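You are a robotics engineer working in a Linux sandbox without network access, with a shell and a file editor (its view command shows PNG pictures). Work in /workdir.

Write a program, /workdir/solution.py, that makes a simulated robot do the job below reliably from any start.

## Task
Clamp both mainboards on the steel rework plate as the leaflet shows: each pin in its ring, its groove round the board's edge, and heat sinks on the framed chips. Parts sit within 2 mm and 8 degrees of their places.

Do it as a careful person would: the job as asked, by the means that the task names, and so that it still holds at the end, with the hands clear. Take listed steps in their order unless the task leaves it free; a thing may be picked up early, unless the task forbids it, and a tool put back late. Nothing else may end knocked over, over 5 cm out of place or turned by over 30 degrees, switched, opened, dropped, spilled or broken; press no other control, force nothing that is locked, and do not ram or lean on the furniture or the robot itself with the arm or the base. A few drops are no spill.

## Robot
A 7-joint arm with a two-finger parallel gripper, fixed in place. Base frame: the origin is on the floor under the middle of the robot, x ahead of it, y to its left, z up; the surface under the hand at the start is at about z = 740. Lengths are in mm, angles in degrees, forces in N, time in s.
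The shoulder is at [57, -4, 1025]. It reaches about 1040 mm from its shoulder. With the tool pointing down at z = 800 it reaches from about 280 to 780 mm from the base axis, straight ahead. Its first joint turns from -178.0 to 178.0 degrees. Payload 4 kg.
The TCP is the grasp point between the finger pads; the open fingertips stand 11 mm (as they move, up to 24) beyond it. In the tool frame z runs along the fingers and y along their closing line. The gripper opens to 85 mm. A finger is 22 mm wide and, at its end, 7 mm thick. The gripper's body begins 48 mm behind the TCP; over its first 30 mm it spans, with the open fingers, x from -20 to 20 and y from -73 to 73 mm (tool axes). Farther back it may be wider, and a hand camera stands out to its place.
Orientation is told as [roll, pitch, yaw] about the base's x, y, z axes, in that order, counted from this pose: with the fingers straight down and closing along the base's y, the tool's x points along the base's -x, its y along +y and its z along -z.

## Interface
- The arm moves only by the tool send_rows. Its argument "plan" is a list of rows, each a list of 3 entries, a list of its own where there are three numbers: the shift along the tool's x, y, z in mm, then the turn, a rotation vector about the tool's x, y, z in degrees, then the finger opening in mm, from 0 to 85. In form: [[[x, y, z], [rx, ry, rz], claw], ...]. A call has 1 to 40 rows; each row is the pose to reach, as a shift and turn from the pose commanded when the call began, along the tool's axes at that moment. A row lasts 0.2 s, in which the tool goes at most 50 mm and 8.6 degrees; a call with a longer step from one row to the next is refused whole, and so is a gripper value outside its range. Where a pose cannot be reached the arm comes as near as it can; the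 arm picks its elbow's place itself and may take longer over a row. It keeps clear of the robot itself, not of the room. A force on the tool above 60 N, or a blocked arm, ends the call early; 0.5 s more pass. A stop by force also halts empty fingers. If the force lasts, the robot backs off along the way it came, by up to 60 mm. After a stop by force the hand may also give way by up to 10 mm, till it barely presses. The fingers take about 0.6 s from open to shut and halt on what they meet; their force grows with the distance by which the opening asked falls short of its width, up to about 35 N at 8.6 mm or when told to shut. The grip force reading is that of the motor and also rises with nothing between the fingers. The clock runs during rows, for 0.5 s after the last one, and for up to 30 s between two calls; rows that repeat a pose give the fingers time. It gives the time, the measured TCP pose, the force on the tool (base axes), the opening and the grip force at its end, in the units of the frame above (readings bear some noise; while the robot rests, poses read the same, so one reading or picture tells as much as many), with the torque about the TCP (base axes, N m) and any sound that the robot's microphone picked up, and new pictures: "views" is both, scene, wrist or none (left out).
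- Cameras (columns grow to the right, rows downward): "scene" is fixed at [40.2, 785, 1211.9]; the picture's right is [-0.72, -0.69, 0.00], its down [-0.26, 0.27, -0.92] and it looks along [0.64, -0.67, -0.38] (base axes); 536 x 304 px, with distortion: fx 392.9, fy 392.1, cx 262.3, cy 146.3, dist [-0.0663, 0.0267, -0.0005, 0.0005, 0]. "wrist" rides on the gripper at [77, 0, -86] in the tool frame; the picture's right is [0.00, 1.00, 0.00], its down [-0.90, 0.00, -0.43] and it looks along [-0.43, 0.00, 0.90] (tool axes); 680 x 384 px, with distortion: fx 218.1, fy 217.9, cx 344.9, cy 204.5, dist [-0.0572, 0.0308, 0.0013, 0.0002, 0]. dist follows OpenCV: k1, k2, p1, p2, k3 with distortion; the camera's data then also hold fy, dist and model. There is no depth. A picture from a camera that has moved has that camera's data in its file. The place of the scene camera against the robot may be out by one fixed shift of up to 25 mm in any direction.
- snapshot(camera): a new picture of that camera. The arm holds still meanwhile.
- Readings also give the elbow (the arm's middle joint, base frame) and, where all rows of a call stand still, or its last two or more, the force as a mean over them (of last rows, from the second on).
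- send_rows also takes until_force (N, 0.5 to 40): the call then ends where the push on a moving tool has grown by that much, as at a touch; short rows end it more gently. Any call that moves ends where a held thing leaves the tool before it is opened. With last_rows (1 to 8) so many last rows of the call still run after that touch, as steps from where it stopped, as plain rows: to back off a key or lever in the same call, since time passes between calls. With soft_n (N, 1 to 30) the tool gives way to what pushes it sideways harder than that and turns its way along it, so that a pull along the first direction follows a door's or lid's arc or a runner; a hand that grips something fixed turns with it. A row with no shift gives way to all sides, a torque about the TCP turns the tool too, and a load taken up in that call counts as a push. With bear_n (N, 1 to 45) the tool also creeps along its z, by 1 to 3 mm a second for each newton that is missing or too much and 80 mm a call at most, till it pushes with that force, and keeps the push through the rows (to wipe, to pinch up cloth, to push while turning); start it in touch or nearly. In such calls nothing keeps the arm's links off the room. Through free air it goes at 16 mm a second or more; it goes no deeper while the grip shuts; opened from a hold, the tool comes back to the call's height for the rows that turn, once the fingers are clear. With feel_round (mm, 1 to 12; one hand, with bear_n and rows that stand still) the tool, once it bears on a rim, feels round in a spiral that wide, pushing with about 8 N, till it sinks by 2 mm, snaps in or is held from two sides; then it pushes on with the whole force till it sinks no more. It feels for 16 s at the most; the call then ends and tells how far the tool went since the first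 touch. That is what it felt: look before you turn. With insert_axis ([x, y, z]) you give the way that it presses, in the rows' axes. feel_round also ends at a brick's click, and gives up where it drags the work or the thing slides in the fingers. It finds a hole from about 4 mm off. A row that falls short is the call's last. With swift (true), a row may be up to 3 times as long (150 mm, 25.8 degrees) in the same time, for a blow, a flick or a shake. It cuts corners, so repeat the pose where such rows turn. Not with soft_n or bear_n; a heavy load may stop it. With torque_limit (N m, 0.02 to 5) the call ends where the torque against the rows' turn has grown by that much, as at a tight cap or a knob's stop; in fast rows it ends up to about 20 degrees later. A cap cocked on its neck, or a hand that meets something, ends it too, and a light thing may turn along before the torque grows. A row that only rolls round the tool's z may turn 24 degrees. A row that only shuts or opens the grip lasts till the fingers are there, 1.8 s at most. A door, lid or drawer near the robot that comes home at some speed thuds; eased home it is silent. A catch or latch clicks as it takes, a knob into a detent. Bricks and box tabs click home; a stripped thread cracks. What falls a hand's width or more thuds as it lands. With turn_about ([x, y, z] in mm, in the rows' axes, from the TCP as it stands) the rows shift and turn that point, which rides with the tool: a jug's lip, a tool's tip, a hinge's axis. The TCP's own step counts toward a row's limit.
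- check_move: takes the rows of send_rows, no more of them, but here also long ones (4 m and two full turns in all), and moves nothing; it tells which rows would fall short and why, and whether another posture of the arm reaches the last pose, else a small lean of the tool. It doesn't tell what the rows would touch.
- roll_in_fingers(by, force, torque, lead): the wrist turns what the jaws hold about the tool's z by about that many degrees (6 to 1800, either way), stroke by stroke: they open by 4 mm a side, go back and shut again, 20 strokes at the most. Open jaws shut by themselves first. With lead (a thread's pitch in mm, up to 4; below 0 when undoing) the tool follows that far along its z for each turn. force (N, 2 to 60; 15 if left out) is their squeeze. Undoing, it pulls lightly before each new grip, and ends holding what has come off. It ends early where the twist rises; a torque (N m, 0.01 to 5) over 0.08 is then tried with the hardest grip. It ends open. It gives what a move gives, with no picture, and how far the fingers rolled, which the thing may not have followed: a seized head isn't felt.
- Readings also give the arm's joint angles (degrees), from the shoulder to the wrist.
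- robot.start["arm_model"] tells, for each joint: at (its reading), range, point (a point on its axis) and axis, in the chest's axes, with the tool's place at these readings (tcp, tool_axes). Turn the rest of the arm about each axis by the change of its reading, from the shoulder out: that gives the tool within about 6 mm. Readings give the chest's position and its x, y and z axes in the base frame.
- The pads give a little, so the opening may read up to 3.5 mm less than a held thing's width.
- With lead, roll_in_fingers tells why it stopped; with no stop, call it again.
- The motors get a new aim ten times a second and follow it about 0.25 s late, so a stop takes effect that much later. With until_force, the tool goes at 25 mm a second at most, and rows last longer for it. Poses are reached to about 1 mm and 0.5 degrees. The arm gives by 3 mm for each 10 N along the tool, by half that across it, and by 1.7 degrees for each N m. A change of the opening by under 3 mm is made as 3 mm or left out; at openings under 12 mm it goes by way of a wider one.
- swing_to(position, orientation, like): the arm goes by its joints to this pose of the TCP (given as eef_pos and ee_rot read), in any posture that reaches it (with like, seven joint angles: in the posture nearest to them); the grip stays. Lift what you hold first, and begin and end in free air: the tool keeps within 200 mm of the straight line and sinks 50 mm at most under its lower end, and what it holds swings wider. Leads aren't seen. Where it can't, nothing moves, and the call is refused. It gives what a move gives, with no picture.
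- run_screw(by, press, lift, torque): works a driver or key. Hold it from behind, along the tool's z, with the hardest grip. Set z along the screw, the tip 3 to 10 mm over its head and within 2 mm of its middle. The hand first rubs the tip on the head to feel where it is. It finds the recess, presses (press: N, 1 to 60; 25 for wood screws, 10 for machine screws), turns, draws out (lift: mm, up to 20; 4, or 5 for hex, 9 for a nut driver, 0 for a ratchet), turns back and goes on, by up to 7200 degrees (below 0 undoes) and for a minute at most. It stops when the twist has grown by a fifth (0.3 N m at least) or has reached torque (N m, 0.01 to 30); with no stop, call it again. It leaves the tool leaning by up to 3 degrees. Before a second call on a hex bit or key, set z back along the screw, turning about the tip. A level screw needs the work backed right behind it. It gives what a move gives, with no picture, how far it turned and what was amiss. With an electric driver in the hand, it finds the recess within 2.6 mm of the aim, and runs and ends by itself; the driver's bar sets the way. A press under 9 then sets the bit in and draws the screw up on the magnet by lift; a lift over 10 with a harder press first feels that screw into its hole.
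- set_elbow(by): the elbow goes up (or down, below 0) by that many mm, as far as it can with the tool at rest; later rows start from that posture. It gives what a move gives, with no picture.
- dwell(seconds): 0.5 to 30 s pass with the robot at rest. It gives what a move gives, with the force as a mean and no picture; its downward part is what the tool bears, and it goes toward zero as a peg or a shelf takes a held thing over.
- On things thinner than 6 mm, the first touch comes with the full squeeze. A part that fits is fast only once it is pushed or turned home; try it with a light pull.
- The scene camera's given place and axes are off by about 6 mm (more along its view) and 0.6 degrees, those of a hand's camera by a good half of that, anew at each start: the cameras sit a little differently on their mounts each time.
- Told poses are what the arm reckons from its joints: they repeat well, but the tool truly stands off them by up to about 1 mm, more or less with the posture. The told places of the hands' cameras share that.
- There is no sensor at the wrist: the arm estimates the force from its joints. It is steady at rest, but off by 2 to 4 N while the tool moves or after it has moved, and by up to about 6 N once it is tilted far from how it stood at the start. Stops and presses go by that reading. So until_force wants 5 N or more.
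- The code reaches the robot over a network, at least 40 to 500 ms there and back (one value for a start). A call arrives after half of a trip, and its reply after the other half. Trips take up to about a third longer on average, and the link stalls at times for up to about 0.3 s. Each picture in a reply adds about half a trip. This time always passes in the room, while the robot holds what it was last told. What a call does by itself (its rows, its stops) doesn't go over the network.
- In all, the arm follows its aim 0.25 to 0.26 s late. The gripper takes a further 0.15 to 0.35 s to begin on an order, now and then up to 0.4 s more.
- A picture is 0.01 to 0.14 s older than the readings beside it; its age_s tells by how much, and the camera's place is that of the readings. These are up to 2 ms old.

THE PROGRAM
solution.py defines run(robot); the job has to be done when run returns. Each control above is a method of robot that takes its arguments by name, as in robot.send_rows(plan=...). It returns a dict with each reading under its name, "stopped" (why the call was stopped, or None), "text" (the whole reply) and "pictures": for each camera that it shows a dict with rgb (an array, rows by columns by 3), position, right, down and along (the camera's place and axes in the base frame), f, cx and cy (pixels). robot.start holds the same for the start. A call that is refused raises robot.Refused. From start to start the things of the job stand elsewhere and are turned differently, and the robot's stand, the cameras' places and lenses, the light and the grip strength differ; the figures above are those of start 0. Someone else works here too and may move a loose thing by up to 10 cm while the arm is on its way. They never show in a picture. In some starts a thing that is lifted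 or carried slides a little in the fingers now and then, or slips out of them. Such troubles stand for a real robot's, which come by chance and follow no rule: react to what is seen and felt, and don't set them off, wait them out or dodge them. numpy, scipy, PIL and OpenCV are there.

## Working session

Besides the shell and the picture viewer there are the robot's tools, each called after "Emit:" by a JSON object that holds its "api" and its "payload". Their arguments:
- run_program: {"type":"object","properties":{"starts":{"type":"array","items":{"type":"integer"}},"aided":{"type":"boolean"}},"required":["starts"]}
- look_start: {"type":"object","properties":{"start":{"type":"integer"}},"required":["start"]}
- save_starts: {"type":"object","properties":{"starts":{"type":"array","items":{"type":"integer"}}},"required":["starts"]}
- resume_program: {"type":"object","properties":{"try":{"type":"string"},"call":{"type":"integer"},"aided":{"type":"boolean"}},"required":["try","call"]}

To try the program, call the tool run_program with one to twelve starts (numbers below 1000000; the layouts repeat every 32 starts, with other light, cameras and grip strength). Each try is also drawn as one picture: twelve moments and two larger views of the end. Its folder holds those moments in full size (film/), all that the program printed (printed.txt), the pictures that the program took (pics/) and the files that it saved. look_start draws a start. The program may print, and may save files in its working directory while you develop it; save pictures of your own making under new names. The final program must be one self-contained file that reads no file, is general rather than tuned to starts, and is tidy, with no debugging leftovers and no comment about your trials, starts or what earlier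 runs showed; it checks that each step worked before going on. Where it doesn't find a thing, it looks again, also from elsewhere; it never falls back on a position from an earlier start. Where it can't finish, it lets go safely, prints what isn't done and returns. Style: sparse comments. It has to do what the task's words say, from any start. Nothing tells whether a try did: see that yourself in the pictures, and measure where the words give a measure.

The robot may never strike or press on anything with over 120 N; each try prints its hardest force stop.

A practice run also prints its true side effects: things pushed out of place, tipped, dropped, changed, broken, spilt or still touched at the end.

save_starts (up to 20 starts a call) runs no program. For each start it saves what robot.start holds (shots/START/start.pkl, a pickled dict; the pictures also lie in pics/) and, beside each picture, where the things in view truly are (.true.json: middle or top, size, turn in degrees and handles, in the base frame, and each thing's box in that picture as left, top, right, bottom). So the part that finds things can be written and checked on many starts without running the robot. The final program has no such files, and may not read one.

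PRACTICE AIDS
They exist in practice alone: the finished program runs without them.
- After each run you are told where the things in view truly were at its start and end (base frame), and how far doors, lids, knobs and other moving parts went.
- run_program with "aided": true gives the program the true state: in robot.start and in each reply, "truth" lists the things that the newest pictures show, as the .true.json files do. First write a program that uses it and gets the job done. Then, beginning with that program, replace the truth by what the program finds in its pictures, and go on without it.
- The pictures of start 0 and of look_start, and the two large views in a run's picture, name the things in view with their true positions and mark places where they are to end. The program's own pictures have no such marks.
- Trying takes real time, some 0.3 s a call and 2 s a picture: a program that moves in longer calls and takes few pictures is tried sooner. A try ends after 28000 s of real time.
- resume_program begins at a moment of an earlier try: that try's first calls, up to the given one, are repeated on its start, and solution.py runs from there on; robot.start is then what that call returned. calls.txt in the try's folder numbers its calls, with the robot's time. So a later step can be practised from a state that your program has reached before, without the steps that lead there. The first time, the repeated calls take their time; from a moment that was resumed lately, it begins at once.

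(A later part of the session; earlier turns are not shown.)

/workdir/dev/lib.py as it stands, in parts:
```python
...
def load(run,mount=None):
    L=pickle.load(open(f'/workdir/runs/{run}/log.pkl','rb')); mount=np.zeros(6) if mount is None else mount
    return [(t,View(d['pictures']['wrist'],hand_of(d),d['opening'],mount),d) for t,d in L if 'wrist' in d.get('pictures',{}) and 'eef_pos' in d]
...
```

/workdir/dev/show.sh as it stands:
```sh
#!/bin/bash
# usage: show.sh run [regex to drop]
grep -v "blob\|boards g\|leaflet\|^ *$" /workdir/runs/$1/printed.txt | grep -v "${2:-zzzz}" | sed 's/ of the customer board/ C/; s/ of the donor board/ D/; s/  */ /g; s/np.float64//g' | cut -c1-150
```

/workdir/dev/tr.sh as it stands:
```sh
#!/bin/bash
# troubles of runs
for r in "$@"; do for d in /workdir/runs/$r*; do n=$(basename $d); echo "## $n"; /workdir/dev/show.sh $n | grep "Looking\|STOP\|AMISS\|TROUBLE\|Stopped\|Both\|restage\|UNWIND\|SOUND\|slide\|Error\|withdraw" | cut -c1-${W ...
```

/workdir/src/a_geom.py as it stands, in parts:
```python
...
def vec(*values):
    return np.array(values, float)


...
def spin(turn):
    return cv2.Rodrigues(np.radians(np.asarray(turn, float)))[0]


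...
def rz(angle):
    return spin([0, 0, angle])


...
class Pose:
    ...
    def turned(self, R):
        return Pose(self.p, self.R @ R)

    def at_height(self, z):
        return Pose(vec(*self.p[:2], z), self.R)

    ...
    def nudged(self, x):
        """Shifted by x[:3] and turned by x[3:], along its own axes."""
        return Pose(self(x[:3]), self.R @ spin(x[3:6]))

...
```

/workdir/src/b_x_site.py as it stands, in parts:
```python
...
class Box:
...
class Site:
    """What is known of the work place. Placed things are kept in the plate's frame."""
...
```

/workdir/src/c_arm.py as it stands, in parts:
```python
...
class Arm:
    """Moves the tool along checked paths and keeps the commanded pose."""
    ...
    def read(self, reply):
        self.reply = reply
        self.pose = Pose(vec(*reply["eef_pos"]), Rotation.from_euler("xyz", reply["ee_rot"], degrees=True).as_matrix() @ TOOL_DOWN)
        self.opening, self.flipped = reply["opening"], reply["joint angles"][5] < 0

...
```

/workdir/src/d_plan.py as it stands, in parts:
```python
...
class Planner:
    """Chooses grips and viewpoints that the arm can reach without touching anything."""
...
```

Emit:
{"api": "run_program", "payload": {"starts": [64,66,74,76,77,78,80,82,83,84,85,86]}}

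```text
start 64: the program ran to its end; ended at 473 s after 126 calls; force stops 0; side effects: none; picture: runs/037_start64/film.png
truly, at the start (base frame, mm): customer mainboard middle [665.0, 385.0, 756.0], turned -90.0 degrees; donor mainboard middle [665.0, 480.0, 756.0], turned -90.0 degrees; steel rework plate middle [589.0, 157.0, 753.0], turned -2.0 degrees; red clamp pin middle [608.0, 14.0, 754.0], turned 77.0 degrees; red clamp pin middle [714.0, 284.0, 754.0], turned -162.0 degrees; blue clamp pin middle [388.0, 111.0, 748.0], turned 80.0 degrees; blue clamp pin middle [550.0, -100.0, 754.0], turned 57.0 degrees; yellow clamp pin middle [669.0, -106.0, 754.0], turned 39.0 degrees; red clamp pin middle [448.0, 216.0, 754.0], turned 66.0 degrees; red clamp pin middle [739.0, 186.0, 754.0], turned -166.0 degrees; blue clamp pin middle [687.0, 26.0, 754.0], turned -12.0 degrees; blue clamp pin middle [449.0, -46.0, 754.0], turned 128.0 degrees; large heat sink middle [574.0, 348.0, 751.0], turned 165.0 degrees; small heat sink middle [385.0, 252.0, 745.0], turned 176.0 degrees; large heat sink middle [672.0, 536.0, 751.0], turned 78.0 degrees; small heat sink middle [460.0, 288.0, 751.0], turned 142.0 degrees
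truly, at the end (base frame, mm): customer mainboard middle [533.0, 159.0, 758.0], turned -3.0 degrees; donor mainboard middle [665.0, 480.0, 756.0], turned -90.0 degrees; steel rework plate middle [589.0, 157.0, 753.0], turned -2.0 degrees; red clamp pin middle [608.0, 14.0, 754.0], turned 77.0 degrees; red clamp pin middle [714.0, 284.0, 754.0], turned -162.0 degrees; blue clamp pin middle [388.0, 111.0, 748.0], turned 80.0 degrees; blue clamp pin middle [550.0, -100.0, 754.0], turned 57.0 degrees; yellow clamp pin middle [669.0, -106.0, 754.0], turned 39.0 degrees; red clamp pin middle [448.0, 216.0, 754.0], turned 66.0 degrees; red clamp pin middle [739.0, 186.0, 754.0], turned -166.0 degrees; blue clamp pin middle [687.0, 26.0, 754.0], turned -12.0 degrees; blue clamp pin middle [449.0, -46.0, 754.0], turned 128.0 degrees; large heat sink middle [574.0, 348.0, 751.0], turned 165.0 degrees; small heat sink middle [385.0, 252.0, 745.0], turned 176.0 degrees; large heat sink middle [492.0, 363.0, 751.0], turned 100.0 degrees; small heat sink middle [460.0, 288.0, 751.0], turned 142.0 degrees

start 66: the program ran to its end; ended at 673 s after 305 calls; force stops 0; side effects: none; picture: runs/037_start66/film.png
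truly, at the start (base frame, mm): customer mainboard middle [715.0, 285.0, 756.0], turned -90.0 degrees; donor mainboard middle [715.0, 380.0, 756.0], turned -90.0 degrees; steel rework plate middle [625.0, 115.0, 753.0], turned -90.0 degrees; red clamp pin middle [672.0, -96.0, 754.0], turned 38.0 degrees; red clamp pin middle [746.0, -46.0, 754.0], turned 97.0 degrees; blue clamp pin middle [396.0, -84.0, 748.0], turned 11.0 degrees; blue clamp pin middle [643.0, -141.0, 754.0], turned 77.0 degrees; yellow clamp pin middle [758.0, -202.0, 754.0], turned -62.0 degrees; red clamp pin middle [511.0, -162.0, 754.0], turned 160.0 degrees; red clamp pin middle [721.0, -8.0, 754.0], turned -80.0 degrees; blue clamp pin middle [763.0, 104.0, 754.0], turned 83.0 degrees; blue clamp pin middle [576.0, -128.0, 754.0], turned 39.0 degrees; large heat sink middle [606.0, -21.0, 751.0], turned 154.0 degrees; small heat sink middle [370.0, 365.0, 745.0], turned -156.0 degrees; large heat sink middle [647.0, 411.0, 751.0], turned -47.0 degrees; small heat sink middle [521.0, 245.0, 751.0], turned 1.0 degrees
truly, at the end (base frame, mm): customer mainboard middle [620.0, 180.0, 758.0], turned -90.0 degrees; donor mainboard middle [619.0, 68.0, 758.0], turned -90.0 degrees; steel rework plate middle [620.0, 124.0, 753.0], turned -90.0 degrees; red clamp pin middle [658.0, 62.0, 760.0], turned 84.0 degrees; red clamp pin middle [580.0, 175.0, 760.0], turned 135.0 degrees; blue clamp pin middle [621.0, 96.0, 760.0], turned 101.0 degrees; blue clamp pin middle [626.0, 41.0, 760.0], turned -149.0 degrees; yellow clamp pin middle [635.0, 152.0, 760.0], turned -17.0 degrees; red clamp pin middle [580.0, 74.0, 760.0], turned -139.0 degrees; red clamp pin middle [659.0, 185.0, 760.0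], turned -35.0 degrees; blue clamp pin middle [604.0, 152.0, 760.0], turned 83.0 degrees; blue clamp pin middle [622.0, 207.0, 760.0], turned 69.0 degrees; large heat sink middle [634.0, 186.0, 763.0], turned 90.0 degrees; small heat sink middle [640.0, 61.0, 763.0], turned -90.0 degrees; large heat sink middle [603.0, 65.0, 763.0], turned 90.0 degrees; small heat sink middle [599.0, 172.0, 763.0], turned -90.0 degrees

start 74: the program ran to its end; ended at 836 s after 385 calls; force stops 0; side effects: none; picture: runs/037_start74/film.png
truly, at the start (base frame, mm): customer mainboard middle [669.0, 214.0, 756.0], turned -90.0 degrees; donor mainboard middle [669.0, 309.0, 756.0], turned -90.0 degrees; steel rework plate middle [557.0, -23.0, 753.0], turned -4.0 degrees; red clamp pin middle [696.0, -162.0, 754.0], turned 62.0 degrees; red clamp pin middle [708.0, -100.0, 754.0], turned -73.0 degrees; blue clamp pin middle [522.0, -205.0, 754.0], turned 18.0 degrees; blue clamp pin middle [555.0, -283.0, 754.0], turned -171.0 degrees; yellow clamp pin middle [726.0, -230.0, 754.0], turned 177.0 degrees; red clamp pin middle [491.0, -188.0, 754.0], turned -173.0 degrees; red clamp pin middle [595.0, -126.0, 754.0], turned 26.0 degrees; blue clamp pin middle [712.0, 97.0, 754.0], turned -93.0 degrees; blue clamp pin middle [430.0, -168.0, 747.0], turned 89.0 degrees; large heat sink middle [726.0, 66.0, 751.0], turned 5.0 degrees; small heat sink middle [397.0, 201.0, 745.0], turned -106.0 degrees; large heat sink middle [758.0, 284.0, 748.0], turned -166.0 degrees; small heat sink middle [522.0, 359.0, 751.0], turned 69.0 degrees
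truly, at the end (base frame, mm): customer mainboard middle [500.0, -24.0, 758.0], turned -4.0 degrees; donor mainboard middle [611.0, -29.0, 758.0], turned -3.0 degrees; steel rework plate middle [556.0, -27.0, 753.0], turned -3.0 degrees; red clamp pin middle [605.0, -69.0, 760.0], turned 81.0 degrees; red clamp pin middle [619.0, 10.0, 760.0], turned -75.0 degrees; blue clamp pin middle [527.0, -41.0, 760.0], turned 133.0 degrees; blue clamp pin middle [584.0, -28.0, 760.0], turned -143.0 degrees; yellow clamp pin middle [529.0, -10.0, 760.0], turned -171.0 degrees; red clamp pin middle [502.0, -64.0, 760.0], turned -144.0 degrees; red clamp pin middle [496.0, 17.0, 760.0], turned 45.0 degrees; blue clamp pin middle [639.0, -25.0, 760.0], turned -170.0 degrees; blue clamp pin middle [473.0, -20.0, 760.0], turned -143.0 degrees; large heat sink middle [495.0, -9.0, 763.0], turned -4.0 degrees; small heat sink middle [506.0, -44.0, 763.0], turned 176.0 degrees; large heat sink middle [614.0, -45.0, 763.0], turned 176.0 degrees; small heat sink middle [620.0, -9.0, 763.0], turned -2.0 degrees

start 76: the program ran to its end; ended at 609 s after 291 calls; force stops 0; side effects: none; picture: runs/037_start76/film.png
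truly, at the start (base frame, mm): customer mainboard middle [715.0, 235.0, 756.0], turned -90.0 degrees; donor mainboard middle [715.0, 330.0, 756.0], turned -90.0 degrees; steel rework plate middle [625.0, 65.0, 753.0], turned -90.0 degrees; red clamp pin middle [709.0, -70.0, 754.0], turned -105.0 degrees; red clamp pin middle [664.0, -71.0, 754.0], turned -173.0 degrees; blue clamp pin middle [505.0, 10.0, 754.0], turned 0.0 degrees; blue clamp pin middle [595.0, -203.0, 754.0], turned -11.0 degrees; yellow clamp pin middle [690.0, -288.0, 748.0], turned -169.0 degrees; red clamp pin middle [504.0, -247.0, 754.0], turned 128.0 degrees; red clamp pin middle [740.0, -127.0, 754.0], turned -36.0 degrees; blue clamp pin middle [776.0, 134.0, 754.0], turned -54.0 degrees; blue clamp pin middle [521.0, -168.0, 754.0], turned 87.0 degrees; large heat sink middle [719.0, 165.0, 751.0], turned -155.0 degrees; small heat sink middle [476.0, 124.0, 745.0], turned -157.0 degrees; large heat sink middle [639.0, 404.0, 751.0], turned -50.0 degrees; small heat sink middle [587.0, 355.0, 751.0], turned -50.0 degrees
truly, at the end (base frame, mm): customer mainboard middle [625.0, 122.0, 758.0], turned -91.0 degrees; donor mainboard middle [625.0, 10.0, 758.0], turned -90.0 degrees; steel rework plate middle [625.0, 66.0, 753.0], turned -90.0 degrees; red clamp pin middle [586.0, 118.0, 760.0], turned -66.0 degrees; red clamp pin middle [665.0, 127.0, 760.0], turned -123.0 degrees; blue clamp pin middle [625.0, 38.0, 760.0], turned 61.0 degrees; blue clamp pin middle [632.0, -17.0, 760.0], turned 139.0 degrees; yellow clamp pin middle [641.0, 93.0, 760.0], turned -138.0 degrees; red clamp pin middle [586.0, 15.0, 760.0], turned -172.0 degrees; red clamp pin middle [664.0, 4.0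, 760.0], turned -17.0 degrees; blue clamp pin middle [610.0, 94.0, 760.0], turned -40.0 degrees; blue clamp pin middle [627.0, 149.0, 760.0], turned 116.0 degrees; large heat sink middle [640.0, 127.0, 763.0], turned 89.0 degrees; small heat sink middle [606.0, 114.0, 763.0], turned 89.0 degrees; large heat sink middle [609.0, 6.0, 763.0], turned 90.0 degrees; small heat sink middle [646.0, 2.0, 763.0], turned -90.0 degrees

start 77: the program ran to its end; ended at 628 s after 280 calls; force stops 0; side effects: none; picture: runs/037_start77/film.png
truly, at the start (base frame, mm): customer mainboard middle [715.0, 185.0, 756.0], turned -90.0 degrees; donor mainboard middle [715.0, 280.0, 756.0], turned -90.0 degrees; steel rework plate middle [625.0, 15.0, 753.0], turned -90.0 degrees; red clamp pin middle [755.0, 107.0, 754.0], turned -110.0 degrees; red clamp pin middle [746.0, -101.0, 754.0], turned -169.0 degrees; blue clamp pin middle [588.0, -298.0, 754.0], turned 118.0 degrees; blue clamp pin middle [643.0, -340.0, 748.0], turned -74.0 degrees; yellow clamp pin middle [737.0, -219.0, 754.0], turned 57.0 degrees; red clamp pin middle [431.0, -126.0, 748.0], turned -63.0 degrees; red clamp pin middle [680.0, -170.0, 754.0], turned -72.0 degrees; blue clamp pin middle [787.0, -129.0, 754.0], turned -114.0 degrees; blue clamp pin middle [518.0, -280.0, 754.0], turned 17.0 degrees; large heat sink middle [763.0, -18.0, 751.0], turned -115.0 degrees; small heat sink middle [442.0, 19.0, 745.0], turned 56.0 degrees; large heat sink middle [610.0, 250.0, 751.0], turned -90.0 degrees; small heat sink middle [523.0, 289.0, 751.0], turned 65.0 degrees
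truly, at the end (base frame, mm): customer mainboard middle [626.0, 72.0, 758.0], turned -89.0 degrees; donor mainboard middle [626.0, -40.0, 758.0], turned -89.0 degrees; steel rework plate middle [626.0, 15.0, 753.0], turned -89.0 degrees; red clamp pin middle [665.0, 77.0, 760.0], turned -109.0 degrees; red clamp pin middle [586.0, 66.0, 760.0], turned -124.0 degrees; blue clamp pin middle [632.0, -68.0, 760.0], turned -92.0 degrees; blue clamp pin middle [626.0, -13.0, 760.0], turned 17.0 degrees; yellow clamp pin middle [641.0, 43.0, 760.0], turned 73.0 degrees; red clamp pin middle [586.0, -35.0, 760.0], turned -47.0 degrees; red clamp pin middle [665.0, -46.0, 760.0], turned -55.0 degrees; blue clamp pin middle [610.0, 43.0, 760.0], turned -159.0 degrees; blue clamp pin middle [627.0, 99.0, 760.0], turned 48.0 degrees; large heat sink middle [640.0, 78.0, 763.0], turned 90.0 degrees; small heat sink middle [647.0, -48.0, 763.0], turned 90.0 degrees; large heat sink middle [610.0, -44.0, 763.0], turned -89.0 degrees; small heat sink middle [606.0, 64.0, 763.0], turned -90.0 degrees

start 78: the program ran to its end; ended at 1044 s after 400 calls; force stops 0; side effects: none; picture: runs/037_start78/film.png
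truly, at the start (base frame, mm): customer mainboard middle [715.0, 185.0, 756.0], turned -90.0 degrees; donor mainboard middle [715.0, 280.0, 756.0], turned -90.0 degrees; steel rework plate middle [656.0, 3.0, 753.0], turned -177.0 degrees; red clamp pin middle [607.0, 141.0, 754.0], turned 54.0 degrees; red clamp pin middle [606.0, 107.0, 754.0], turned 126.0 degrees; blue clamp pin middle [451.0, 20.0, 748.0], turned -176.0 degrees; blue clamp pin middle [602.0, -289.0, 754.0], turned -163.0 degrees; yellow clamp pin middle [642.0, -285.0, 754.0], turned -169.0 degrees; red clamp pin middle [545.0, -137.0, 754.0], turned 65.0 degrees; red clamp pin middle [752.0, -126.0, 754.0], turned 137.0 degrees; blue clamp pin middle [726.0, 112.0, 754.0], turned -76.0 degrees; blue clamp pin middle [477.0, -197.0, 748.0], turned 136.0 degrees; large heat sink middle [698.0, 234.0, 751.0], turned -117.0 degrees; small heat sink middle [509.0, -8.0, 751.0], turned -76.0 degrees; large heat sink middle [677.0, 336.0, 751.0], turned 121.0 degrees; small heat sink middle [494.0, 320.0, 751.0], turned 0.0 degrees
truly, at the end (base frame, mm): customer mainboard middle [713.0, 8.0, 758.0], turned -175.0 degrees; donor mainboard middle [602.0, -1.0, 758.0], turned -175.0 degrees; steel rework plate middle [657.0, 4.0, 753.0], turned -175.0 degrees; red clamp pin middle [604.0, 39.0, 760.0], turned 58.0 degrees; red clamp pin middle [705.0, 47.0, 760.0], turned 131.0 degrees; blue clamp pin middle [574.0, -9.0, 760.0], turned -50.0 degrees; blue clamp pin middle [741.0, 9.0, 760.0], turned -42.0 degrees; yellow clamp pin middle [686.0, -10.0, 760.0], turned -61.0 degrees; red clamp pin middle [599.0, -41.0, 760.0], turned 69.0 degrees; red clamp pin middle [722.0, -31.0, 760.0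], turned -67.0 degrees; blue clamp pin middle [684.0, 22.0, 760.0], turned -36.0 degrees; blue clamp pin middle [629.0, 2.0, 760.0], turned -116.0 degrees; large heat sink middle [720.0, -7.0, 763.0], turned -175.0 degrees; small heat sink middle [703.0, 27.0, 763.0], turned 5.0 degrees; large heat sink middle [597.0, 15.0, 763.0], turned -175.0 degrees; small heat sink middle [595.0, -23.0, 763.0], turned 6.0 degrees

start 80: the program ran to its end; ended at 697 s after 294 calls; force stops 0; side effects: none; picture: runs/037_start80/film.png
truly, at the start (base frame, mm): customer mainboard middle [665.0, 235.0, 756.0], turned -90.0 degrees; donor mainboard middle [665.0, 330.0, 756.0], turned -90.0 degrees; steel rework plate middle [575.0, 65.0, 753.0], turned -90.0 degrees; red clamp pin middle [675.0, -37.0, 754.0], turned -17.0 degrees; red clamp pin middle [673.0, -82.0, 754.0], turned 108.0 degrees; blue clamp pin middle [471.0, 168.0, 754.0], turned -102.0 degrees; blue clamp pin middle [673.0, -259.0, 754.0], turned 50.0 degrees; yellow clamp pin middle [638.0, -164.0, 754.0], turned 29.0 degrees; red clamp pin middle [516.0, -252.0, 754.0], turned 113.0 degrees; red clamp pin middle [709.0, -14.0, 754.0], turned 14.0 degrees; blue clamp pin middle [739.0, 35.0, 754.0], turned 60.0 degrees; blue clamp pin middle [429.0, -195.0, 748.0], turned 171.0 degrees; large heat sink middle [560.0, 267.0, 751.0], turned 68.0 degrees; small heat sink middle [457.0, 372.0, 751.0], turned -42.0 degrees; large heat sink middle [545.0, 324.0, 751.0], turned 4.0 degrees; small heat sink middle [350.0, 131.0, 745.0], turned -168.0 degrees
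truly, at the end (base frame, mm): customer mainboard middle [576.0, 122.0, 758.0], turned -90.0 degrees; donor mainboard middle [576.0, 10.0, 758.0], turned -90.0 degrees; steel rework plate middle [576.0, 66.0, 753.0], turned -90.0 degrees; red clamp pin middle [536.0, 117.0, 760.0], turned 28.0 degrees; red clamp pin middle [615.0, 5.0, 760.0], turned 122.0 degrees; blue clamp pin middle [560.0, 94.0, 760.0], turned -117.0 degrees; blue clamp pin middle [575.0, 38.0, 760.0], turned 140.0 degrees; yellow clamp pin middle [591.0, 94.0, 760.0], turned 44.0 degrees; red clamp pin middle [536.0, 15.0, 760.0], turned 173.0 degrees; red clamp pin middle [615.0, 128.0, 760.0], turned 3.0 degrees; blue clamp pin middle [577.0, 149.0, 760.0], turned 61.0 degrees; blue clamp pin middle [582.0, -17.0, 760.0], turned -40.0 degrees; large heat sink middle [591.0, 127.0, 763.0], turned -91.0 degrees; small heat sink middle [597.0, 2.0, 763.0], turned -90.0 degrees; large heat sink middle [560.0, 7.0, 763.0], turned 90.0 degrees; small heat sink middle [556.0, 114.0, 763.0], turned 89.0 degrees

start 82: the program ran to its end; ended at 565 s after 269 calls; force stops 0; side effects: none; picture: runs/037_start82/film.png
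truly, at the start (base frame, mm): customer mainboard middle [665.0, 185.0, 756.0], turned -90.0 degrees; donor mainboard middle [665.0, 280.0, 756.0], turned -90.0 degrees; steel rework plate middle [575.0, 15.0, 753.0], turned -90.0 degrees; red clamp pin middle [709.0, -27.0, 754.0], turned -41.0 degrees; red clamp pin middle [694.0, 45.0, 754.0], turned 49.0 degrees; blue clamp pin middle [323.0, -100.0, 748.0], turned -150.0 degrees; blue clamp pin middle [693.0, -295.0, 754.0], turned 120.0 degrees; yellow clamp pin middle [585.0, -263.0, 754.0], turned 47.0 degrees; red clamp pin middle [450.0, -281.0, 754.0], turned 109.0 degrees; red clamp pin middle [739.0, -160.0, 754.0], turned 80.0 degrees; blue clamp pin middle [701.0, -182.0, 754.0], turned 46.0 degrees; blue clamp pin middle [502.0, -192.0, 754.0], turned -4.0 degrees; large heat sink middle [666.0, 86.0, 751.0], turned -7.0 degrees; small heat sink middle [529.0, -119.0, 751.0], turned 58.0 degrees; large heat sink middle [579.0, 277.0, 751.0], turned -17.0 degrees; small heat sink middle [447.0, 327.0, 751.0], turned 167.0 degrees
truly, at the end (base frame, mm): customer mainboard middle [574.0, 71.0, 758.0], turned -91.0 degrees; donor mainboard middle [575.0, -41.0, 758.0], turned -90.0 degrees; steel rework plate middle [575.0, 15.0, 753.0], turned -90.0 degrees; red clamp pin middle [535.0, 67.0, 760.0], turned -26.0 degrees; red clamp pin middle [614.0, 77.0, 760.0], turned 48.0 degrees; blue clamp pin middle [574.0, -14.0, 760.0], turned -120.0 degrees; blue clamp pin middle [580.0, -68.0, 760.0], turned -90.0 degrees; yellow clamp pin middle [591.0, 42.0, 760.0], turned 77.0 degrees; red clamp pin middle [536.0, -36.0, 760.0], turned 138.0 degrees; red clamp pin middle [614.0, -46.0, 760.0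], turned 135.0 degrees; blue clamp pin middle [577.0, 98.0, 760.0], turned 61.0 degrees; blue clamp pin middle [559.0, 43.0, 760.0], turned 11.0 degrees; large heat sink middle [589.0, 76.0, 763.0], turned -91.0 degrees; small heat sink middle [554.0, 63.0, 763.0], turned 88.0 degrees; large heat sink middle [559.0, -45.0, 763.0], turned 90.0 degrees; small heat sink middle [596.0, -49.0, 763.0], turned 90.0 degrees

start 83: the program ran to its end; ended at 784 s after 332 calls; force stops 0; side effects: none; picture: runs/037_start83/film.png
truly, at the start (base frame, mm): customer mainboard middle [665.0, -15.0, 756.0], turned -90.0 degrees; donor mainboard middle [665.0, 80.0, 756.0], turned -90.0 degrees; steel rework plate middle [593.0, -169.0, 753.0], turned 8.0 degrees; red clamp pin middle [679.0, -343.0, 754.0], turned 161.0 degrees; red clamp pin middle [625.0, -284.0, 754.0], turned -175.0 degrees; blue clamp pin middle [405.0, -223.0, 748.0], turned 63.0 degrees; blue clamp pin middle [558.0, -539.0, 748.0], turned -119.0 degrees; yellow clamp pin middle [650.0, -521.0, 754.0], turned 19.0 degrees; red clamp pin middle [462.0, -411.0, 754.0], turned -67.0 degrees; red clamp pin middle [677.0, -287.0, 754.0], turned 180.0 degrees; blue clamp pin middle [754.0, -409.0, 747.0], turned -90.0 degrees; blue clamp pin middle [380.0, -306.0, 748.0], turned 143.0 degrees; large heat sink middle [733.0, 24.0, 751.0], turned 133.0 degrees; small heat sink middle [540.0, 130.0, 751.0], turned -103.0 degrees; large heat sink middle [588.0, 151.0, 751.0], turned -145.0 degrees; small heat sink middle [509.0, 118.0, 751.0], turned 124.0 degrees
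truly, at the end (base frame, mm): customer mainboard middle [537.0, -178.0, 758.0], turned 8.0 degrees; donor mainboard middle [647.0, -162.0, 758.0], turned 8.0 degrees; steel rework plate middle [592.0, -169.0, 753.0], turned 8.0 degrees; red clamp pin middle [648.0, -122.0, 760.0], turned 168.0 degrees; red clamp pin middle [526.0, -139.0, 760.0], turned -169.0 degrees; blue clamp pin middle [568.0, -189.0, 760.0], turned 176.0 degrees; blue clamp pin middle [619.0, -165.0, 760.0], turned -51.0 degrees; yellow clamp pin middle [562.0, -158.0, 760.0], turned 87.0 degrees; red clamp pin middle [648.0, -202.0, 760.0], turned 122.0 degrees; red clamp pin middle [547.0, -216.0, 760.0], turned 171.0 degrees; blue clamp pin middle [673.0, -152.0, 760.0], turned -28.0 degrees; blue clamp pin middle [509.0, -179.0, 760.0], turned -87.0 degrees; large heat sink middle [529.0, -164.0, 763.0], turned 8.0 degrees; small heat sink middle [652.0, -140.0, 763.0], turned -172.0 degrees; large heat sink middle [653.0, -177.0, 763.0], turned -172.0 degrees; small heat sink middle [548.0, -196.0, 763.0], turned 8.0 degrees

start 84: the program ran to its end; ended at 800 s after 324 calls; force stops 0; side effects: none; picture: runs/037_start84/film.png
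truly, at the start (base frame, mm): customer mainboard middle [665.0, 235.0, 756.0], turned -90.0 degrees; donor mainboard middle [665.0, 330.0, 756.0], turned -90.0 degrees; steel rework plate middle [575.0, 65.0, 753.0], turned -90.0 degrees; red clamp pin middle [670.0, -9.0, 754.0], turned 179.0 degrees; red clamp pin middle [732.0, 39.0, 754.0], turned -57.0 degrees; blue clamp pin middle [463.0, 105.0, 754.0], turned -82.0 degrees; blue clamp pin middle [578.0, -287.0, 748.0], turned -163.0 degrees; yellow clamp pin middle [620.0, -179.0, 754.0], turned -156.0 degrees; red clamp pin middle [388.0, 92.0, 748.0], turned -164.0 degrees; red clamp pin middle [726.0, -74.0, 754.0], turned 143.0 degrees; blue clamp pin middle [754.0, -16.0, 747.0], turned -10.0 degrees; blue clamp pin middle [461.0, -212.0, 754.0], turned -107.0 degrees; large heat sink middle [726.0, 263.0, 751.0], turned -107.0 degrees; small heat sink middle [534.0, 417.0, 745.0], turned 122.0 degrees; large heat sink middle [730.0, 303.0, 751.0], turned -129.0 degrees; small heat sink middle [484.0, -5.0, 751.0], turned 56.0 degrees
truly, at the end (base frame, mm): customer mainboard middle [575.0, 121.0, 758.0], turned -90.0 degrees; donor mainboard middle [575.0, 10.0, 758.0], turned -90.0 degrees; steel rework plate middle [575.0, 65.0, 753.0], turned -90.0 degrees; red clamp pin middle [614.0, 127.0, 760.0], turned -135.0 degrees; red clamp pin middle [615.0, 4.0, 760.0], turned 3.0 degrees; blue clamp pin middle [559.0, 93.0, 760.0], turned -96.0 degrees; blue clamp pin middle [575.0, 38.0, 760.0], turned -72.0 degrees; yellow clamp pin middle [591.0, 93.0, 760.0], turned -141.0 degrees; red clamp pin middle [536.0, 117.0, 760.0], turned -179.0 degrees; red clamp pin middle [536.0, 14.0, 760.0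], turned -172.0 degrees; blue clamp pin middle [577.0, 148.0, 760.0], turned -76.0 degrees; blue clamp pin middle [581.0, -18.0, 760.0], turned 47.0 degrees; large heat sink middle [590.0, 127.0, 763.0], turned -90.0 degrees; small heat sink middle [596.0, 2.0, 763.0], turned -90.0 degrees; large heat sink middle [559.0, 6.0, 763.0], turned -90.0 degrees; small heat sink middle [556.0, 113.0, 763.0], turned 90.0 degrees

start 85: the program ran to its end; ended at 834 s after 326 calls; force stops 0; side effects: none; picture: runs/037_start85/film.png
truly, at the start (base frame, mm): customer mainboard middle [665.0, 185.0, 756.0], turned -90.0 degrees; donor mainboard middle [665.0, 280.0, 756.0], turned -90.0 degrees; steel rework plate middle [575.0, 15.0, 753.0], turned -90.0 degrees; red clamp pin middle [666.0, -198.0, 754.0], turned 139.0 degrees; red clamp pin middle [596.0, -194.0, 754.0], turned 24.0 degrees; blue clamp pin middle [475.0, -227.0, 754.0], turned 72.0 degrees; blue clamp pin middle [570.0, -298.0, 754.0], turned -94.0 degrees; yellow clamp pin middle [696.0, -252.0, 754.0], turned 135.0 degrees; red clamp pin middle [362.0, 6.0, 748.0], turned -40.0 degrees; red clamp pin middle [716.0, -66.0, 754.0], turned 100.0 degrees; blue clamp pin middle [669.0, -33.0, 754.0], turned 60.0 degrees; blue clamp pin middle [466.0, -315.0, 754.0], turned -145.0 degrees; large heat sink middle [724.0, 32.0, 751.0], turned -5.0 degrees; small heat sink middle [463.0, -50.0, 751.0], turned -144.0 degrees; large heat sink middle [736.0, 281.0, 751.0], turned -74.0 degrees; small heat sink middle [524.0, 160.0, 751.0], turned -64.0 degrees
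truly, at the end (base frame, mm): customer mainboard middle [574.0, 72.0, 758.0], turned -90.0 degrees; donor mainboard middle [575.0, -40.0, 758.0], turned -90.0 degrees; steel rework plate middle [575.0, 15.0, 753.0], turned -90.0 degrees; red clamp pin middle [536.0, -35.0, 760.0], turned 156.0 degrees; red clamp pin middle [615.0, -45.0, 760.0], turned 40.0 degrees; blue clamp pin middle [576.0, 99.0, 760.0], turned 87.0 degrees; blue clamp pin middle [581.0, -68.0, 760.0], turned 55.0 degrees; yellow clamp pin middle [590.0, 43.0, 760.0], turned 150.0 degrees; red clamp pin middle [535.0, 66.0, 760.0], turned -41.0 degrees; red clamp pin middle [614.0, 77.0, 760.0], turned 145.0 degrees; blue clamp pin middle [559.0, 43.0, 760.0], turned 60.0 degrees; blue clamp pin middle [575.0, -12.0, 760.0], turned -54.0 degrees; large heat sink middle [589.0, 78.0, 763.0], turned 91.0 degrees; small heat sink middle [596.0, -48.0, 763.0], turned 90.0 degrees; large heat sink middle [559.0, -44.0, 763.0], turned -90.0 degrees; small heat sink middle [554.0, 64.0, 763.0], turned -90.0 degrees

start 86: the program ran to its end; ended at 755 s after 311 calls; force stops 0; side effects: none; picture: runs/037_start86/film.png
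truly, at the start (base frame, mm): customer mainboard middle [665.0, 285.0, 756.0], turned -90.0 degrees; donor mainboard middle [665.0, 380.0, 756.0], turned -90.0 degrees; steel rework plate middle [575.0, 115.0, 753.0], turned -90.0 degrees; red clamp pin middle [559.0, -92.0, 754.0], turned -160.0 degrees; red clamp pin middle [666.0, 97.0, 754.0], turned -37.0 degrees; blue clamp pin middle [393.0, 5.0, 748.0], turned 163.0 degrees; blue clamp pin middle [585.0, -201.0, 754.0], turned 12.0 degrees; yellow clamp pin middle [650.0, -127.0, 754.0], turned 46.0 degrees; red clamp pin middle [441.0, -106.0, 754.0], turned 57.0 degrees; red clamp pin middle [735.0, 98.0, 754.0], turned 134.0 degrees; blue clamp pin middle [738.0, -36.0, 754.0], turned -166.0 degrees; blue clamp pin middle [458.0, -203.0, 754.0], turned -93.0 degrees; large heat sink middle [719.0, 154.0, 751.0], turned 116.0 degrees; small heat sink middle [427.0, 353.0, 745.0], turned -38.0 degrees; large heat sink middle [662.0, 447.0, 751.0], turned -13.0 degrees; small heat sink middle [453.0, 206.0, 751.0], turned 64.0 degrees
truly, at the end (base frame, mm): customer mainboard middle [575.0, 172.0, 758.0], turned -90.0 degrees; donor mainboard middle [575.0, 60.0, 758.0], turned -90.0 degrees; steel rework plate middle [575.0, 115.0, 753.0], turned -90.0 degrees; red clamp pin middle [615.0, 54.0, 760.0], turned -115.0 degrees; red clamp pin middle [615.0, 177.0, 760.0], turned -5.0 degrees; blue clamp pin middle [560.0, 143.0, 760.0], turned 72.0 degrees; blue clamp pin middle [581.0, 32.0, 760.0], turned 162.0 degrees; yellow clamp pin middle [591.0, 143.0, 760.0], turned 62.0 degrees; red clamp pin middle [536.0, 65.0, 760.0], turned 103.0 degrees; red clamp pin middle [536.0, 167.0, 760.0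], turned 180.0 degrees; blue clamp pin middle [577.0, 199.0, 760.0], turned -152.0 degrees; blue clamp pin middle [575.0, 88.0, 760.0], turned -3.0 degrees; large heat sink middle [590.0, 177.0, 763.0], turned 90.0 degrees; small heat sink middle [596.0, 52.0, 763.0], turned -89.0 degrees; large heat sink middle [559.0, 56.0, 763.0], turned -90.0 degrees; small heat sink middle [555.0, 164.0, 763.0], turned 88.0 degrees
```

```bash
cd /workdir && N=10 dev/tr.sh 037; dev/show.sh 037_start64 "blob\|plate moved" | cut -c1-170 | tail -60
```

```text
## 037_start64
[37 125] restage [-10.49 0. 22.5 ] slants 25 25 end tilt 0 [491.5 362. 751.08]
Looking again: the fingers can't get at a green board.
Looking again: the fingers can't get at a green board.
Looking again: the fingers can't get at a green board.
Looking again: the fingers can't get at a green board.
Looking again: the fingers can't get at a green board.
Looking again: the fingers can't get at a green board.
Looking again: the fingers can't get at a green board.
Looking again: the fingers can't get at a green board.
Looking again: the fingers can't get at a green board.
## 037_start66
[215 485] AMISS red pin C
[267 595] AMISS red pin D
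Both boards are clamped and all heat sinks are in place.
## 037_start74
[73 190] restage [20.35 0. 0. ] slants 0 0 end tilt 90 [ 599.5 -197.5 753.38]
[106 256] AMISS blue pin C
[124 291] restage [17.88 0. 15.01] slants 40 45 end tilt 5 [ 584.5 -197.5 754.5]
[274 595] AMISS red pin C
[310 674] restage [20.01 0. -3.53] slants 10 10 end tilt 90 [569.5 252.5 753.88]
[325 705] restage [15.96 -0. 19.02] slants 50 35 end tilt 5 [569.5 252.5 752.05]
Looking again: no copper sink is where one was seen.
Both boards are clamped and all heat sinks are in place.
## 037_start76
Looking again: no part is in sight for the blue pin D.
[254 540] AMISS red pin D
Both boards are clamped and all heat sinks are in place.
## 037_start77
Looking again: no copper sink is where one was seen.
Both boards are clamped and all heat sinks are in place.
## 037_start78
Looking again: no blue pin is where one was seen.
[141 411] AMISS blue pin C
[158 457] AMISS customer board
[158 457] AMISS blue pin C
[158 457] AMISS red pin C
[179 513] AMISS yellow pin C
[179 513] AMISS blue pin C
[179 513] AMISS blue pin C
Both boards are clamped and all heat sinks are in place.
## 037_start80
Looking again: the fingers did not close on the part as planned.
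[230 546] STOP stopped in row 2: the held thing left the tool; the commanded pose is now t
Looking again: the fingers did not close on the part as planned.
Both boards are clamped and all heat sinks are in place.
## 037_start82
Both boards are clamped and all heat sinks are in place.
## 037_start83
[135 337] restage [20.53 0. -7.47] slants 20 20 end tilt 90 [ 536.5 -310. 753.46]
[148 364] restage [17.88 -0. 15.01] slants 40 45 end tilt 5 [ 491.5 -340. 754.59]
Looking again: no copper sink is where one was seen.
[276 659] AMISS blue pin C
Both boards are clamped and all heat sinks are in place.
## 037_start84
[82 226] restage [21.1 0. -5.65] slants 15 15 end tilt 90 [ 611.5 -118. 752.79]
[95 257] restage [17.88 -0. 15.01] slants 40 45 end tilt 5 [ 596.5 -193. 753.91]
[256 631] restage [ 1.9 0. 21.74] slants 5 5 end tilt 0 [566.5 257. 750.79]
[291 716] restage [20.22 0. 16.97] slants 40 40 end tilt 10 [491.5 362. 751.66]
Both boards are clamped and all heat sinks are in place.
## 037_start85
[231 591] AMISS blue pin C
[249 634] restage [-0. -1.9 21.74] slants 5 5 end tilt 0 [581.5 222.5 751.77]
Looking again: no copper sink is where one was seen.
[283 728] STOP stopped in row 6: the held thing left the tool; the commanded pose is now t
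Looking again: a part slipped out of the fingers.
[306 790] AMISS red pin D
Both boards are clamped and all heat sinks are in place.
## 037_start86
[232 551] restage [ 3.79 0. 21.49] slants 10 10 end tilt 0 [506.5 351.5 751.19]
[237 564] STOP stopped in row 6: the held thing left the tool; the commanded pose is now t
Looking again: a part slipped out of the fingers.
[246 599] restage [ 0. 16.92 -20.16] slants 40 50 end tilt 90 [506.5 351.5 753.69]
[260 633] restage [ -0. -15.96 19.02] slants 50 35 end tilt 5 [506.5 351.5 751.87]
Both boards are clamped and all heat sinks are in place.
[37 125] == donor board green 46.0 [664.54 479.26 755.28] True
[37 125] restage [-10.49 0. 22.5 ] slants 25 25 end tilt 0 [491.5 362. 751.08]
[38 130] in sight 0.25
[40 134] gripped 16.1 21.5 [ 0.48 -0.45 0.08]
[45 145] feel 0.12 0.12 [-2.1, -2.9, 3.9]
[48 150] == donor board green 46.0 [664.54 479.26 755.28] True
Looking again: the fingers can't get at a green board.
[52 162] == donor board green 46.0 [664.63 478.85 754.58] False
[55 177] board green [(0.43), (0.29), (0.23)] [664.45 479.44 755. ] yaw -90.0 tilt 0.4 share 0.74
[55 177] == donor board green 46.0 [664.45 479.44 755.28] True
Looking again: the fingers can't get at a green board.
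[59 192] == donor board green 46.0 [663.25 477.73 754.58] False
[62 208] board green [(0.66), (0.3), (0.23)] [664.43 479.57 755.17] yaw -90.0 tilt 0.2 share 0.82
[62 208] == donor board green 46.0 [664.43 479.57 755.28] True
Looking again: the fingers can't get at a green board.
[66 221] == donor board green 46.0 [659.91 479.14 754.58] False
[69 238] board green [(0.45), (0.29), (0.24)] [664.54 479.52 755.37] yaw -90.0 tilt 0.4 share 0.74
[69 238] == donor board green 46.0 [664.54 479.52 755.28] True
Looking again: the fingers can't get at a green board.
[73 252] == donor board green 46.0 [661.39 478.69 754.58] False
[76 267] board green [(0.64), (0.3), (0.26)] [664.47 479.53 755.49] yaw -90.0 tilt 0.1 share 0.81
[76 267] == donor board green 46.0 [664.47 479.53 755.28] True
Looking again: the fingers can't get at a green board.
[80 280] == donor board green 46.0 [661.5 477.46 754.58] False
[83 289] board green [(0.64), (0.27), (0.23)] [664.51 479.46 755.43] yaw -90.1 tilt 0.2 share 0.78
[83 289] == donor board green 46.0 [664.51 479.46 755.28] True
Looking again: the fingers can't get at a green board.
[87 303] == donor board green 46.0 [664.45 480.27 754.58] False
[90 318] board green [(0.65), (0.28), (0.27)] [664.49 479.49 755.31] yaw -90.1 tilt 0.1 share 0.77
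[90 318] == donor board green 46.0 [664.49 479.49 755.28] True
Looking again: the fingers can't get at a green board.
[94 332] == donor board green 46.0 [664.29 478.79 754.58] False
[97 348] board green [(0.6), (0.28), (0.27)] [664.44 479.51 755.1 ] yaw -90.0 tilt 0.4 share 0.78
[97 348] == donor board green 46.0 [664.44 479.51 755.28] True
Looking again: the fingers can't get at a green board.
[101 362] == donor board green 46.0 [664.1 478.79 754.58] False
[104 377] board green [(0.51), (0.25), (0.28)] [664.55 479.63 755.43] yaw -90.0 tilt 0.3 share 0.78
[104 377] == donor board green 46.0 [664.55 479.63 755.28] True
Looking again: the fingers can't get at a green board.
[108 391] == donor board green 46.0 [663.47 478.65 754.58] False
[111 406] board green [(0.66), (0.3), (0.25)] [664.69 479.54 755. ] yaw -90.1 tilt 0.1 share 0.81
[111 406] == donor board green 46.0 [664.69 479.54 755.28] True
Looking again: the fingers can't get at a green board.
[115 421] == donor board green 46.0 [663.92 478.24 754.58] False
[118 436] board green [(0.47), (0.28), (0.22)] [664.49 479.55 755. ] yaw -90.0 tilt 0.3 share 0.77
[118 436] == donor board green 46.0 [664.49 479.55 755.28] True
Looking again: the fingers can't get at a green board.
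[122 450] == donor board green 46.0 [659.29 477.86 754.58] False
[125 466] board green [(0.59), (0.29), (0.24)] [664.59 479.53 755.24] yaw -90.0 tilt 0.4 share 0.80
[125 466] == donor board green 46.0 [664.59 479.53 755.28] True
Looking again: the fingers can't get at a green board.
Traceback (most recent call last):
 File "solution.py", line 1719, in run
 job.work()
 ~~~~~~~~^^
 File "solution.py", line 1691, in work
 raise Failed("too many tries")
<run_path>.Failed: too many tries
Stopped: too many tries. Not done: donor board, yellow pin C, blue pin of the customer board, blue pin of the customer board, red pin of the customer 
[126 473] END
```

```bash
cd /workdir && dev/show.sh 037_start64 "blob\|plate moved" | cut -c1-170 | head -42; ls dev; ls shots | head -50 | tr '\n' ' '
```

```text
[5 17] plate [0.11 0.13 0.1 0.1 0.12 0.09 0.11 0.07 0.04 0.25 0.34 0.28 0.2 0.16 0.13 0.1 0.09 0.07]
[10 42] calibrate 5 [ 0.23 1.92 -10.12 -0.42 -0.05 -0.18] [588.45 156.69 752. ] -2.3136534661191415 [-0.16 -0.02] rms [0.13 0.12 0.12 0.1 0.03 0.02]
[14 59] feel -0.32 -0.42 [-2.3, -2.0, 2.7]
[14 59] level 751.5798713436155
[15 61] calibrate 5 [ 0.24 1.7 -9.75 -0.43 -0.06 -0.17] [588.45 156.69 751.58] -2.3188062219576975 [-0.15 -0.02] rms [0.13 0.12 0.12 0.09 0.03 0.02]
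[15 61] == customer board grey 46.0 [660.38 384.58 754.58] False
[18 73] board grey [(0.6), (0.21), (0.22)] [664.4 384.37 754.89] yaw -89.9 tilt 0.8 share 0.77
[18 73] == customer board grey 46.0 [664.4 384.37 755.28] True
[18 73] plan [-0. -0. 16.99] yaw 0 12 8
[21 85] gripped 45.8 22.3 [-0.4 -0.03 0.27]
[23 90] held share 0.76
[23 90] gauge in hand [ 0.07 -0.31 -0.24] error [-0.14 0.11 27.11] [-0.12 -0.13 -0.28]
[24 93] held share 0.77
[24 93] gauge in hand [ 0.25 0.25 -0.17] error [-0.28 0.07 7.07] [ 0.18 -0.03 -0.22]
[26 98] feel 0.17 0.07 [-2.1, -1.2, 3.3]
[26 98] held share 0.73
[26 98] gauge in hand [-0.03 -0.21 0.1 ] error [-0.15 -0.08 0.16] [-0.09 0.2 -0.13]
[31 105] audit customer board [-0.34 -0.21 0.11] [ 0.17 -0.15 -0.31] share 0.81
[31 105] == donor board green 46.0 [664.59 478.49 754.58] False
[34 113] board green [(0.62), (0.31), (0.24)] [664.54 479.26 755.47] yaw -90.1 tilt 0.2 share 0.78
[34 113] == donor board green 46.0 [664.54 479.26 755.28] True
[37 125] upright yellow [670.91 536.63 754.21] dz 0.63 share 0.18 coloured 0.67
[37 125] recognise copper 16.0 [671.38 535.55 751.08] up [-0. 0. 1.] miss 0.24/0.34 margin 3.39 views 3
[37 125] == donor board green 46.0 [664.54 479.26 755.28] True
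[37 125] restage [-10.49 0. 22.5 ] slants 25 25 end tilt 0 [491.5 362. 751.08]
[38 130] in sight 0.25
[40 134] gripped 16.1 21.5 [ 0.48 -0.45 0.08]
[45 145] feel 0.12 0.12 [-2.1, -2.9, 3.9]
[48 150] == donor board green 46.0 [664.54 479.26 755.28] True
Looking again: the fingers can't get at a green board.
[52 162] == donor board green 46.0 [664.63 478.85 754.58] False
[55 177] board green [(0.43), (0.29), (0.23)] [664.45 479.44 755. ] yaw -90.0 tilt 0.4 share 0.74
[55 177] == donor board green 46.0 [664.45 479.44 755.28] True
Looking again: the fingers can't get at a green board.
[59 192] == donor board green 46.0 [663.25 477.73 754.58] False
[62 208] board green [(0.66), (0.3), (0.23)] [664.43 479.57 755.17] yaw -90.0 tilt 0.2 share 0.82
[62 208] == donor board green 46.0 [664.43 479.57 755.28] True
Looking again: the fingers can't get at a green board.
[66 221] == donor board green 46.0 [659.91 479.14 754.58] False
[69 238] board green [(0.45), (0.29), (0.24)] [664.54 479.52 755.37] yaw -90.0 tilt 0.4 share 0.74
[69 238] == donor board green 46.0 [664.54 479.52 755.28] True
Looking again: the fingers can't get at a green board.
ba.py
ba2.py
base.py
build.py
cal.pkl
camlib.py
chk.py
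devhead.py
e1.py
e2.py
e3.py
e4.py
e5.py
ed.py
fine.py
fix16.npy
lib.py
mkres.py
show.sh
span.sh
t_aud.py
t_ba3.py
t_ba4.py
t_find.py
t_grips.py
t_outline.py
t_own.py
t_pegs.py
t_push.py
t_rec.py
t_red.py
t_scale.py
t_sinkg.py
t_site.py
t_truth.py
t_up.py
tr.sh
view.py
x1.py
x2.py
x3.py
x4.py
x_drop.py
x_drop2.py
x_frame.py
0 1 10 11 12 13 14 15 16 17 18 19 2 20 21 22 23 24 25 26 27 28 29 3 30 31 4 5 6 7 8 9 
```

View /workdir/runs/037_start64/film.png

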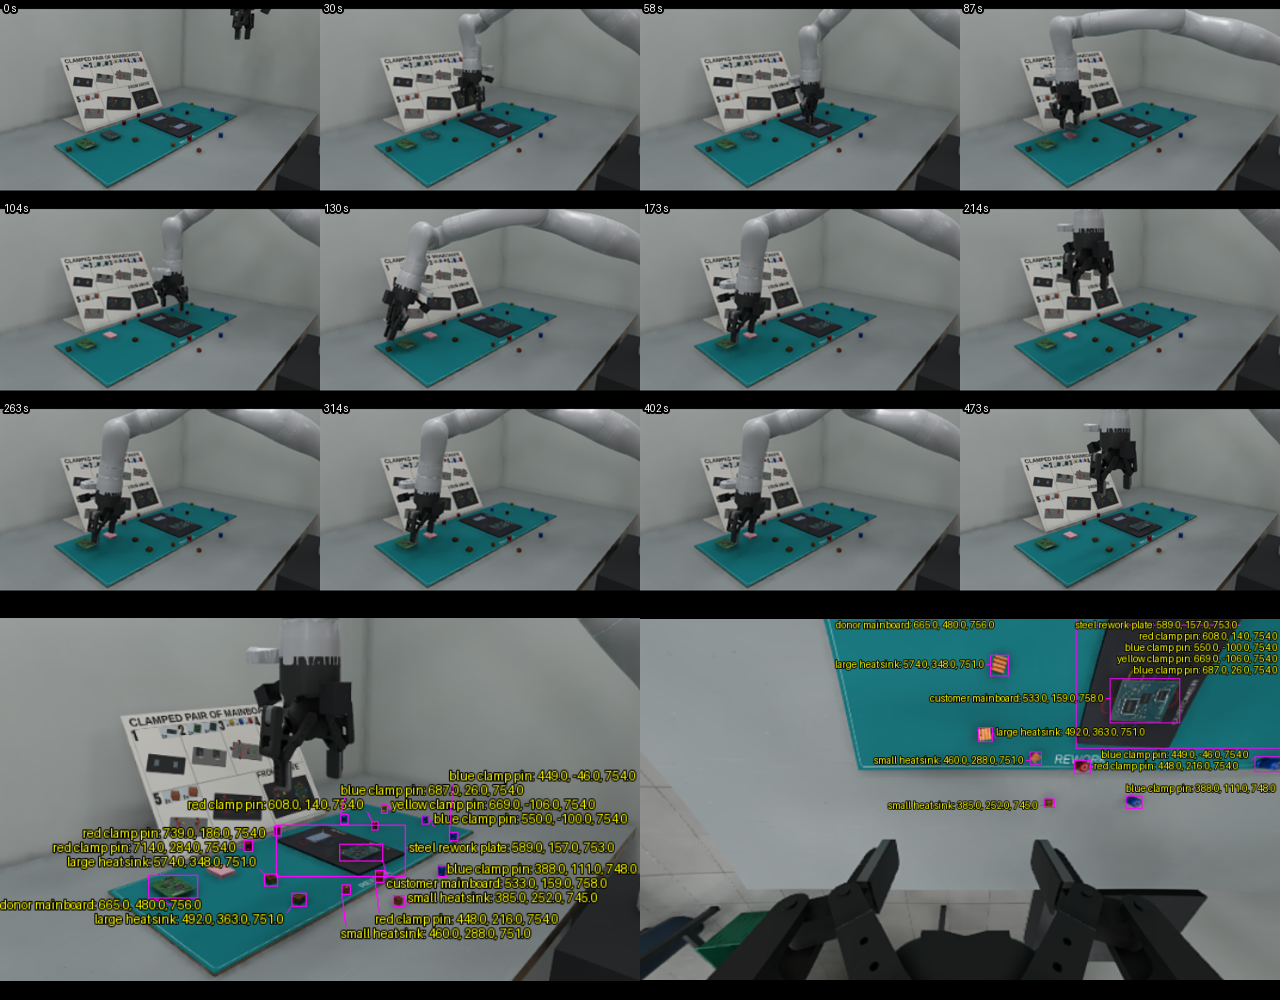

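```bash
cd /workdir && grep -m3 leaflet runs/037_start64/printed.txt; cat > dev/t_far.py <<'E'
exec(open('dev/lib.py').read())
class R: pass
def make(start, plate, mat, foot, half, level=751.6):
    r=R(); r.start=pickle.load(open(f'shots/{start}/start.pkl','rb'))
    arm=Arm(r); site=Site(); site.level=level
    site.plate=Pose(vec(*plate[:2],level),rz(plate[2]))
    site.mat=Box(Pose(vec(*mat[:2],level-9),rz(mat[2])),vec(mat[3],mat[4],3))
    f=site.mat.pose.nudged([*foot[:2],0,0,0,0]).at_height(site.table); f=Pose(f.p,rz(foot[2]))
    site.leaflet=Box(f.turned(spin([0,30,0])).nudged([150,0,100,0,0,0]),vec(150,half,215))
    return arm,site,Planner(arm,site)
E
cat runs/037_start64/printed.txt | grep -n "leaflet" | head; python3 - <<'E'
import pickle
d=pickle.load(open('/workdir/shots/0/start.pkl','rb'))
print(d['arm_model'])
E
```

```text
[0 0] leaflet [150.5   0.   -3. ] 0.0 450 mat [582.5 204.  743. ] 0.0 [142.5 328.5   3. ]
[5 17] leaflet [172.     0.75  -3.  ] 0.25 217 mat [590.   213.75 743.  ] 0.0 [147.   332.25   3.  ]
[15 61] leaflet [173.52  -3.74  -3.  ] 0.25 219.5 mat [590.   214.5  742.58] 0.0 [148.5 337.5   3. ]
1:[0 0] leaflet [150.5   0.   -3. ] 0.0 450 mat [582.5 204.  743. ] 0.0 [142.5 328.5   3. ]
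2:[5 17] leaflet [172.     0.75  -3.  ] 0.25 217 mat [590.   213.75 743.  ] 0.0 [147.   332.25   3.  ]
23:[15 61] leaflet [173.52  -3.74  -3.  ] 0.25 219.5 mat [590.   214.5  742.58] 0.0 [148.5 337.5   3. ]
{'at': [-38.89, 25.99, -83.56, 88.38, 25.98, 88.58, 135.51], 'range': [[-175.0, 175.0], [-126.0, 126.0], [-175.0, 175.0], [2.0, 145.0], [-175.0, 175.0], [-117.0, 117.0], [-175.0, 175.0]], 'point': [[60.0, 0.0, -128.4], [56.6, -4.2, 0.0], [124.4, -67.0, 189.1], [192.2, -120.8, 381.0], [336.5, 29.7, 378.8], [411.8, 104.2, 376.3], [412.1, 104.1, 208.9]], 'axis': [[0.0, 0.0, 1.0], [0.6278, 0.7784, 0.0], [-0.3411, 0.2751, -0.8989], [-0.6248, 0.648, 0.4355], [-0.7117, -0.7021, 0.0237], [-0.7023, 0.7118, -0.0027], [-0.0026, 0.0012, 1.0]], 'slides': [False, False, False, False, False, False, False], 'tcp': [412.5, 103.9, 66.8], 'tool_axes': [[-1.0, -0.0022, -0.0026], [-0.0022, 1.0, -0.0012], [0.0026, -0.0012, -1.0]]}
```

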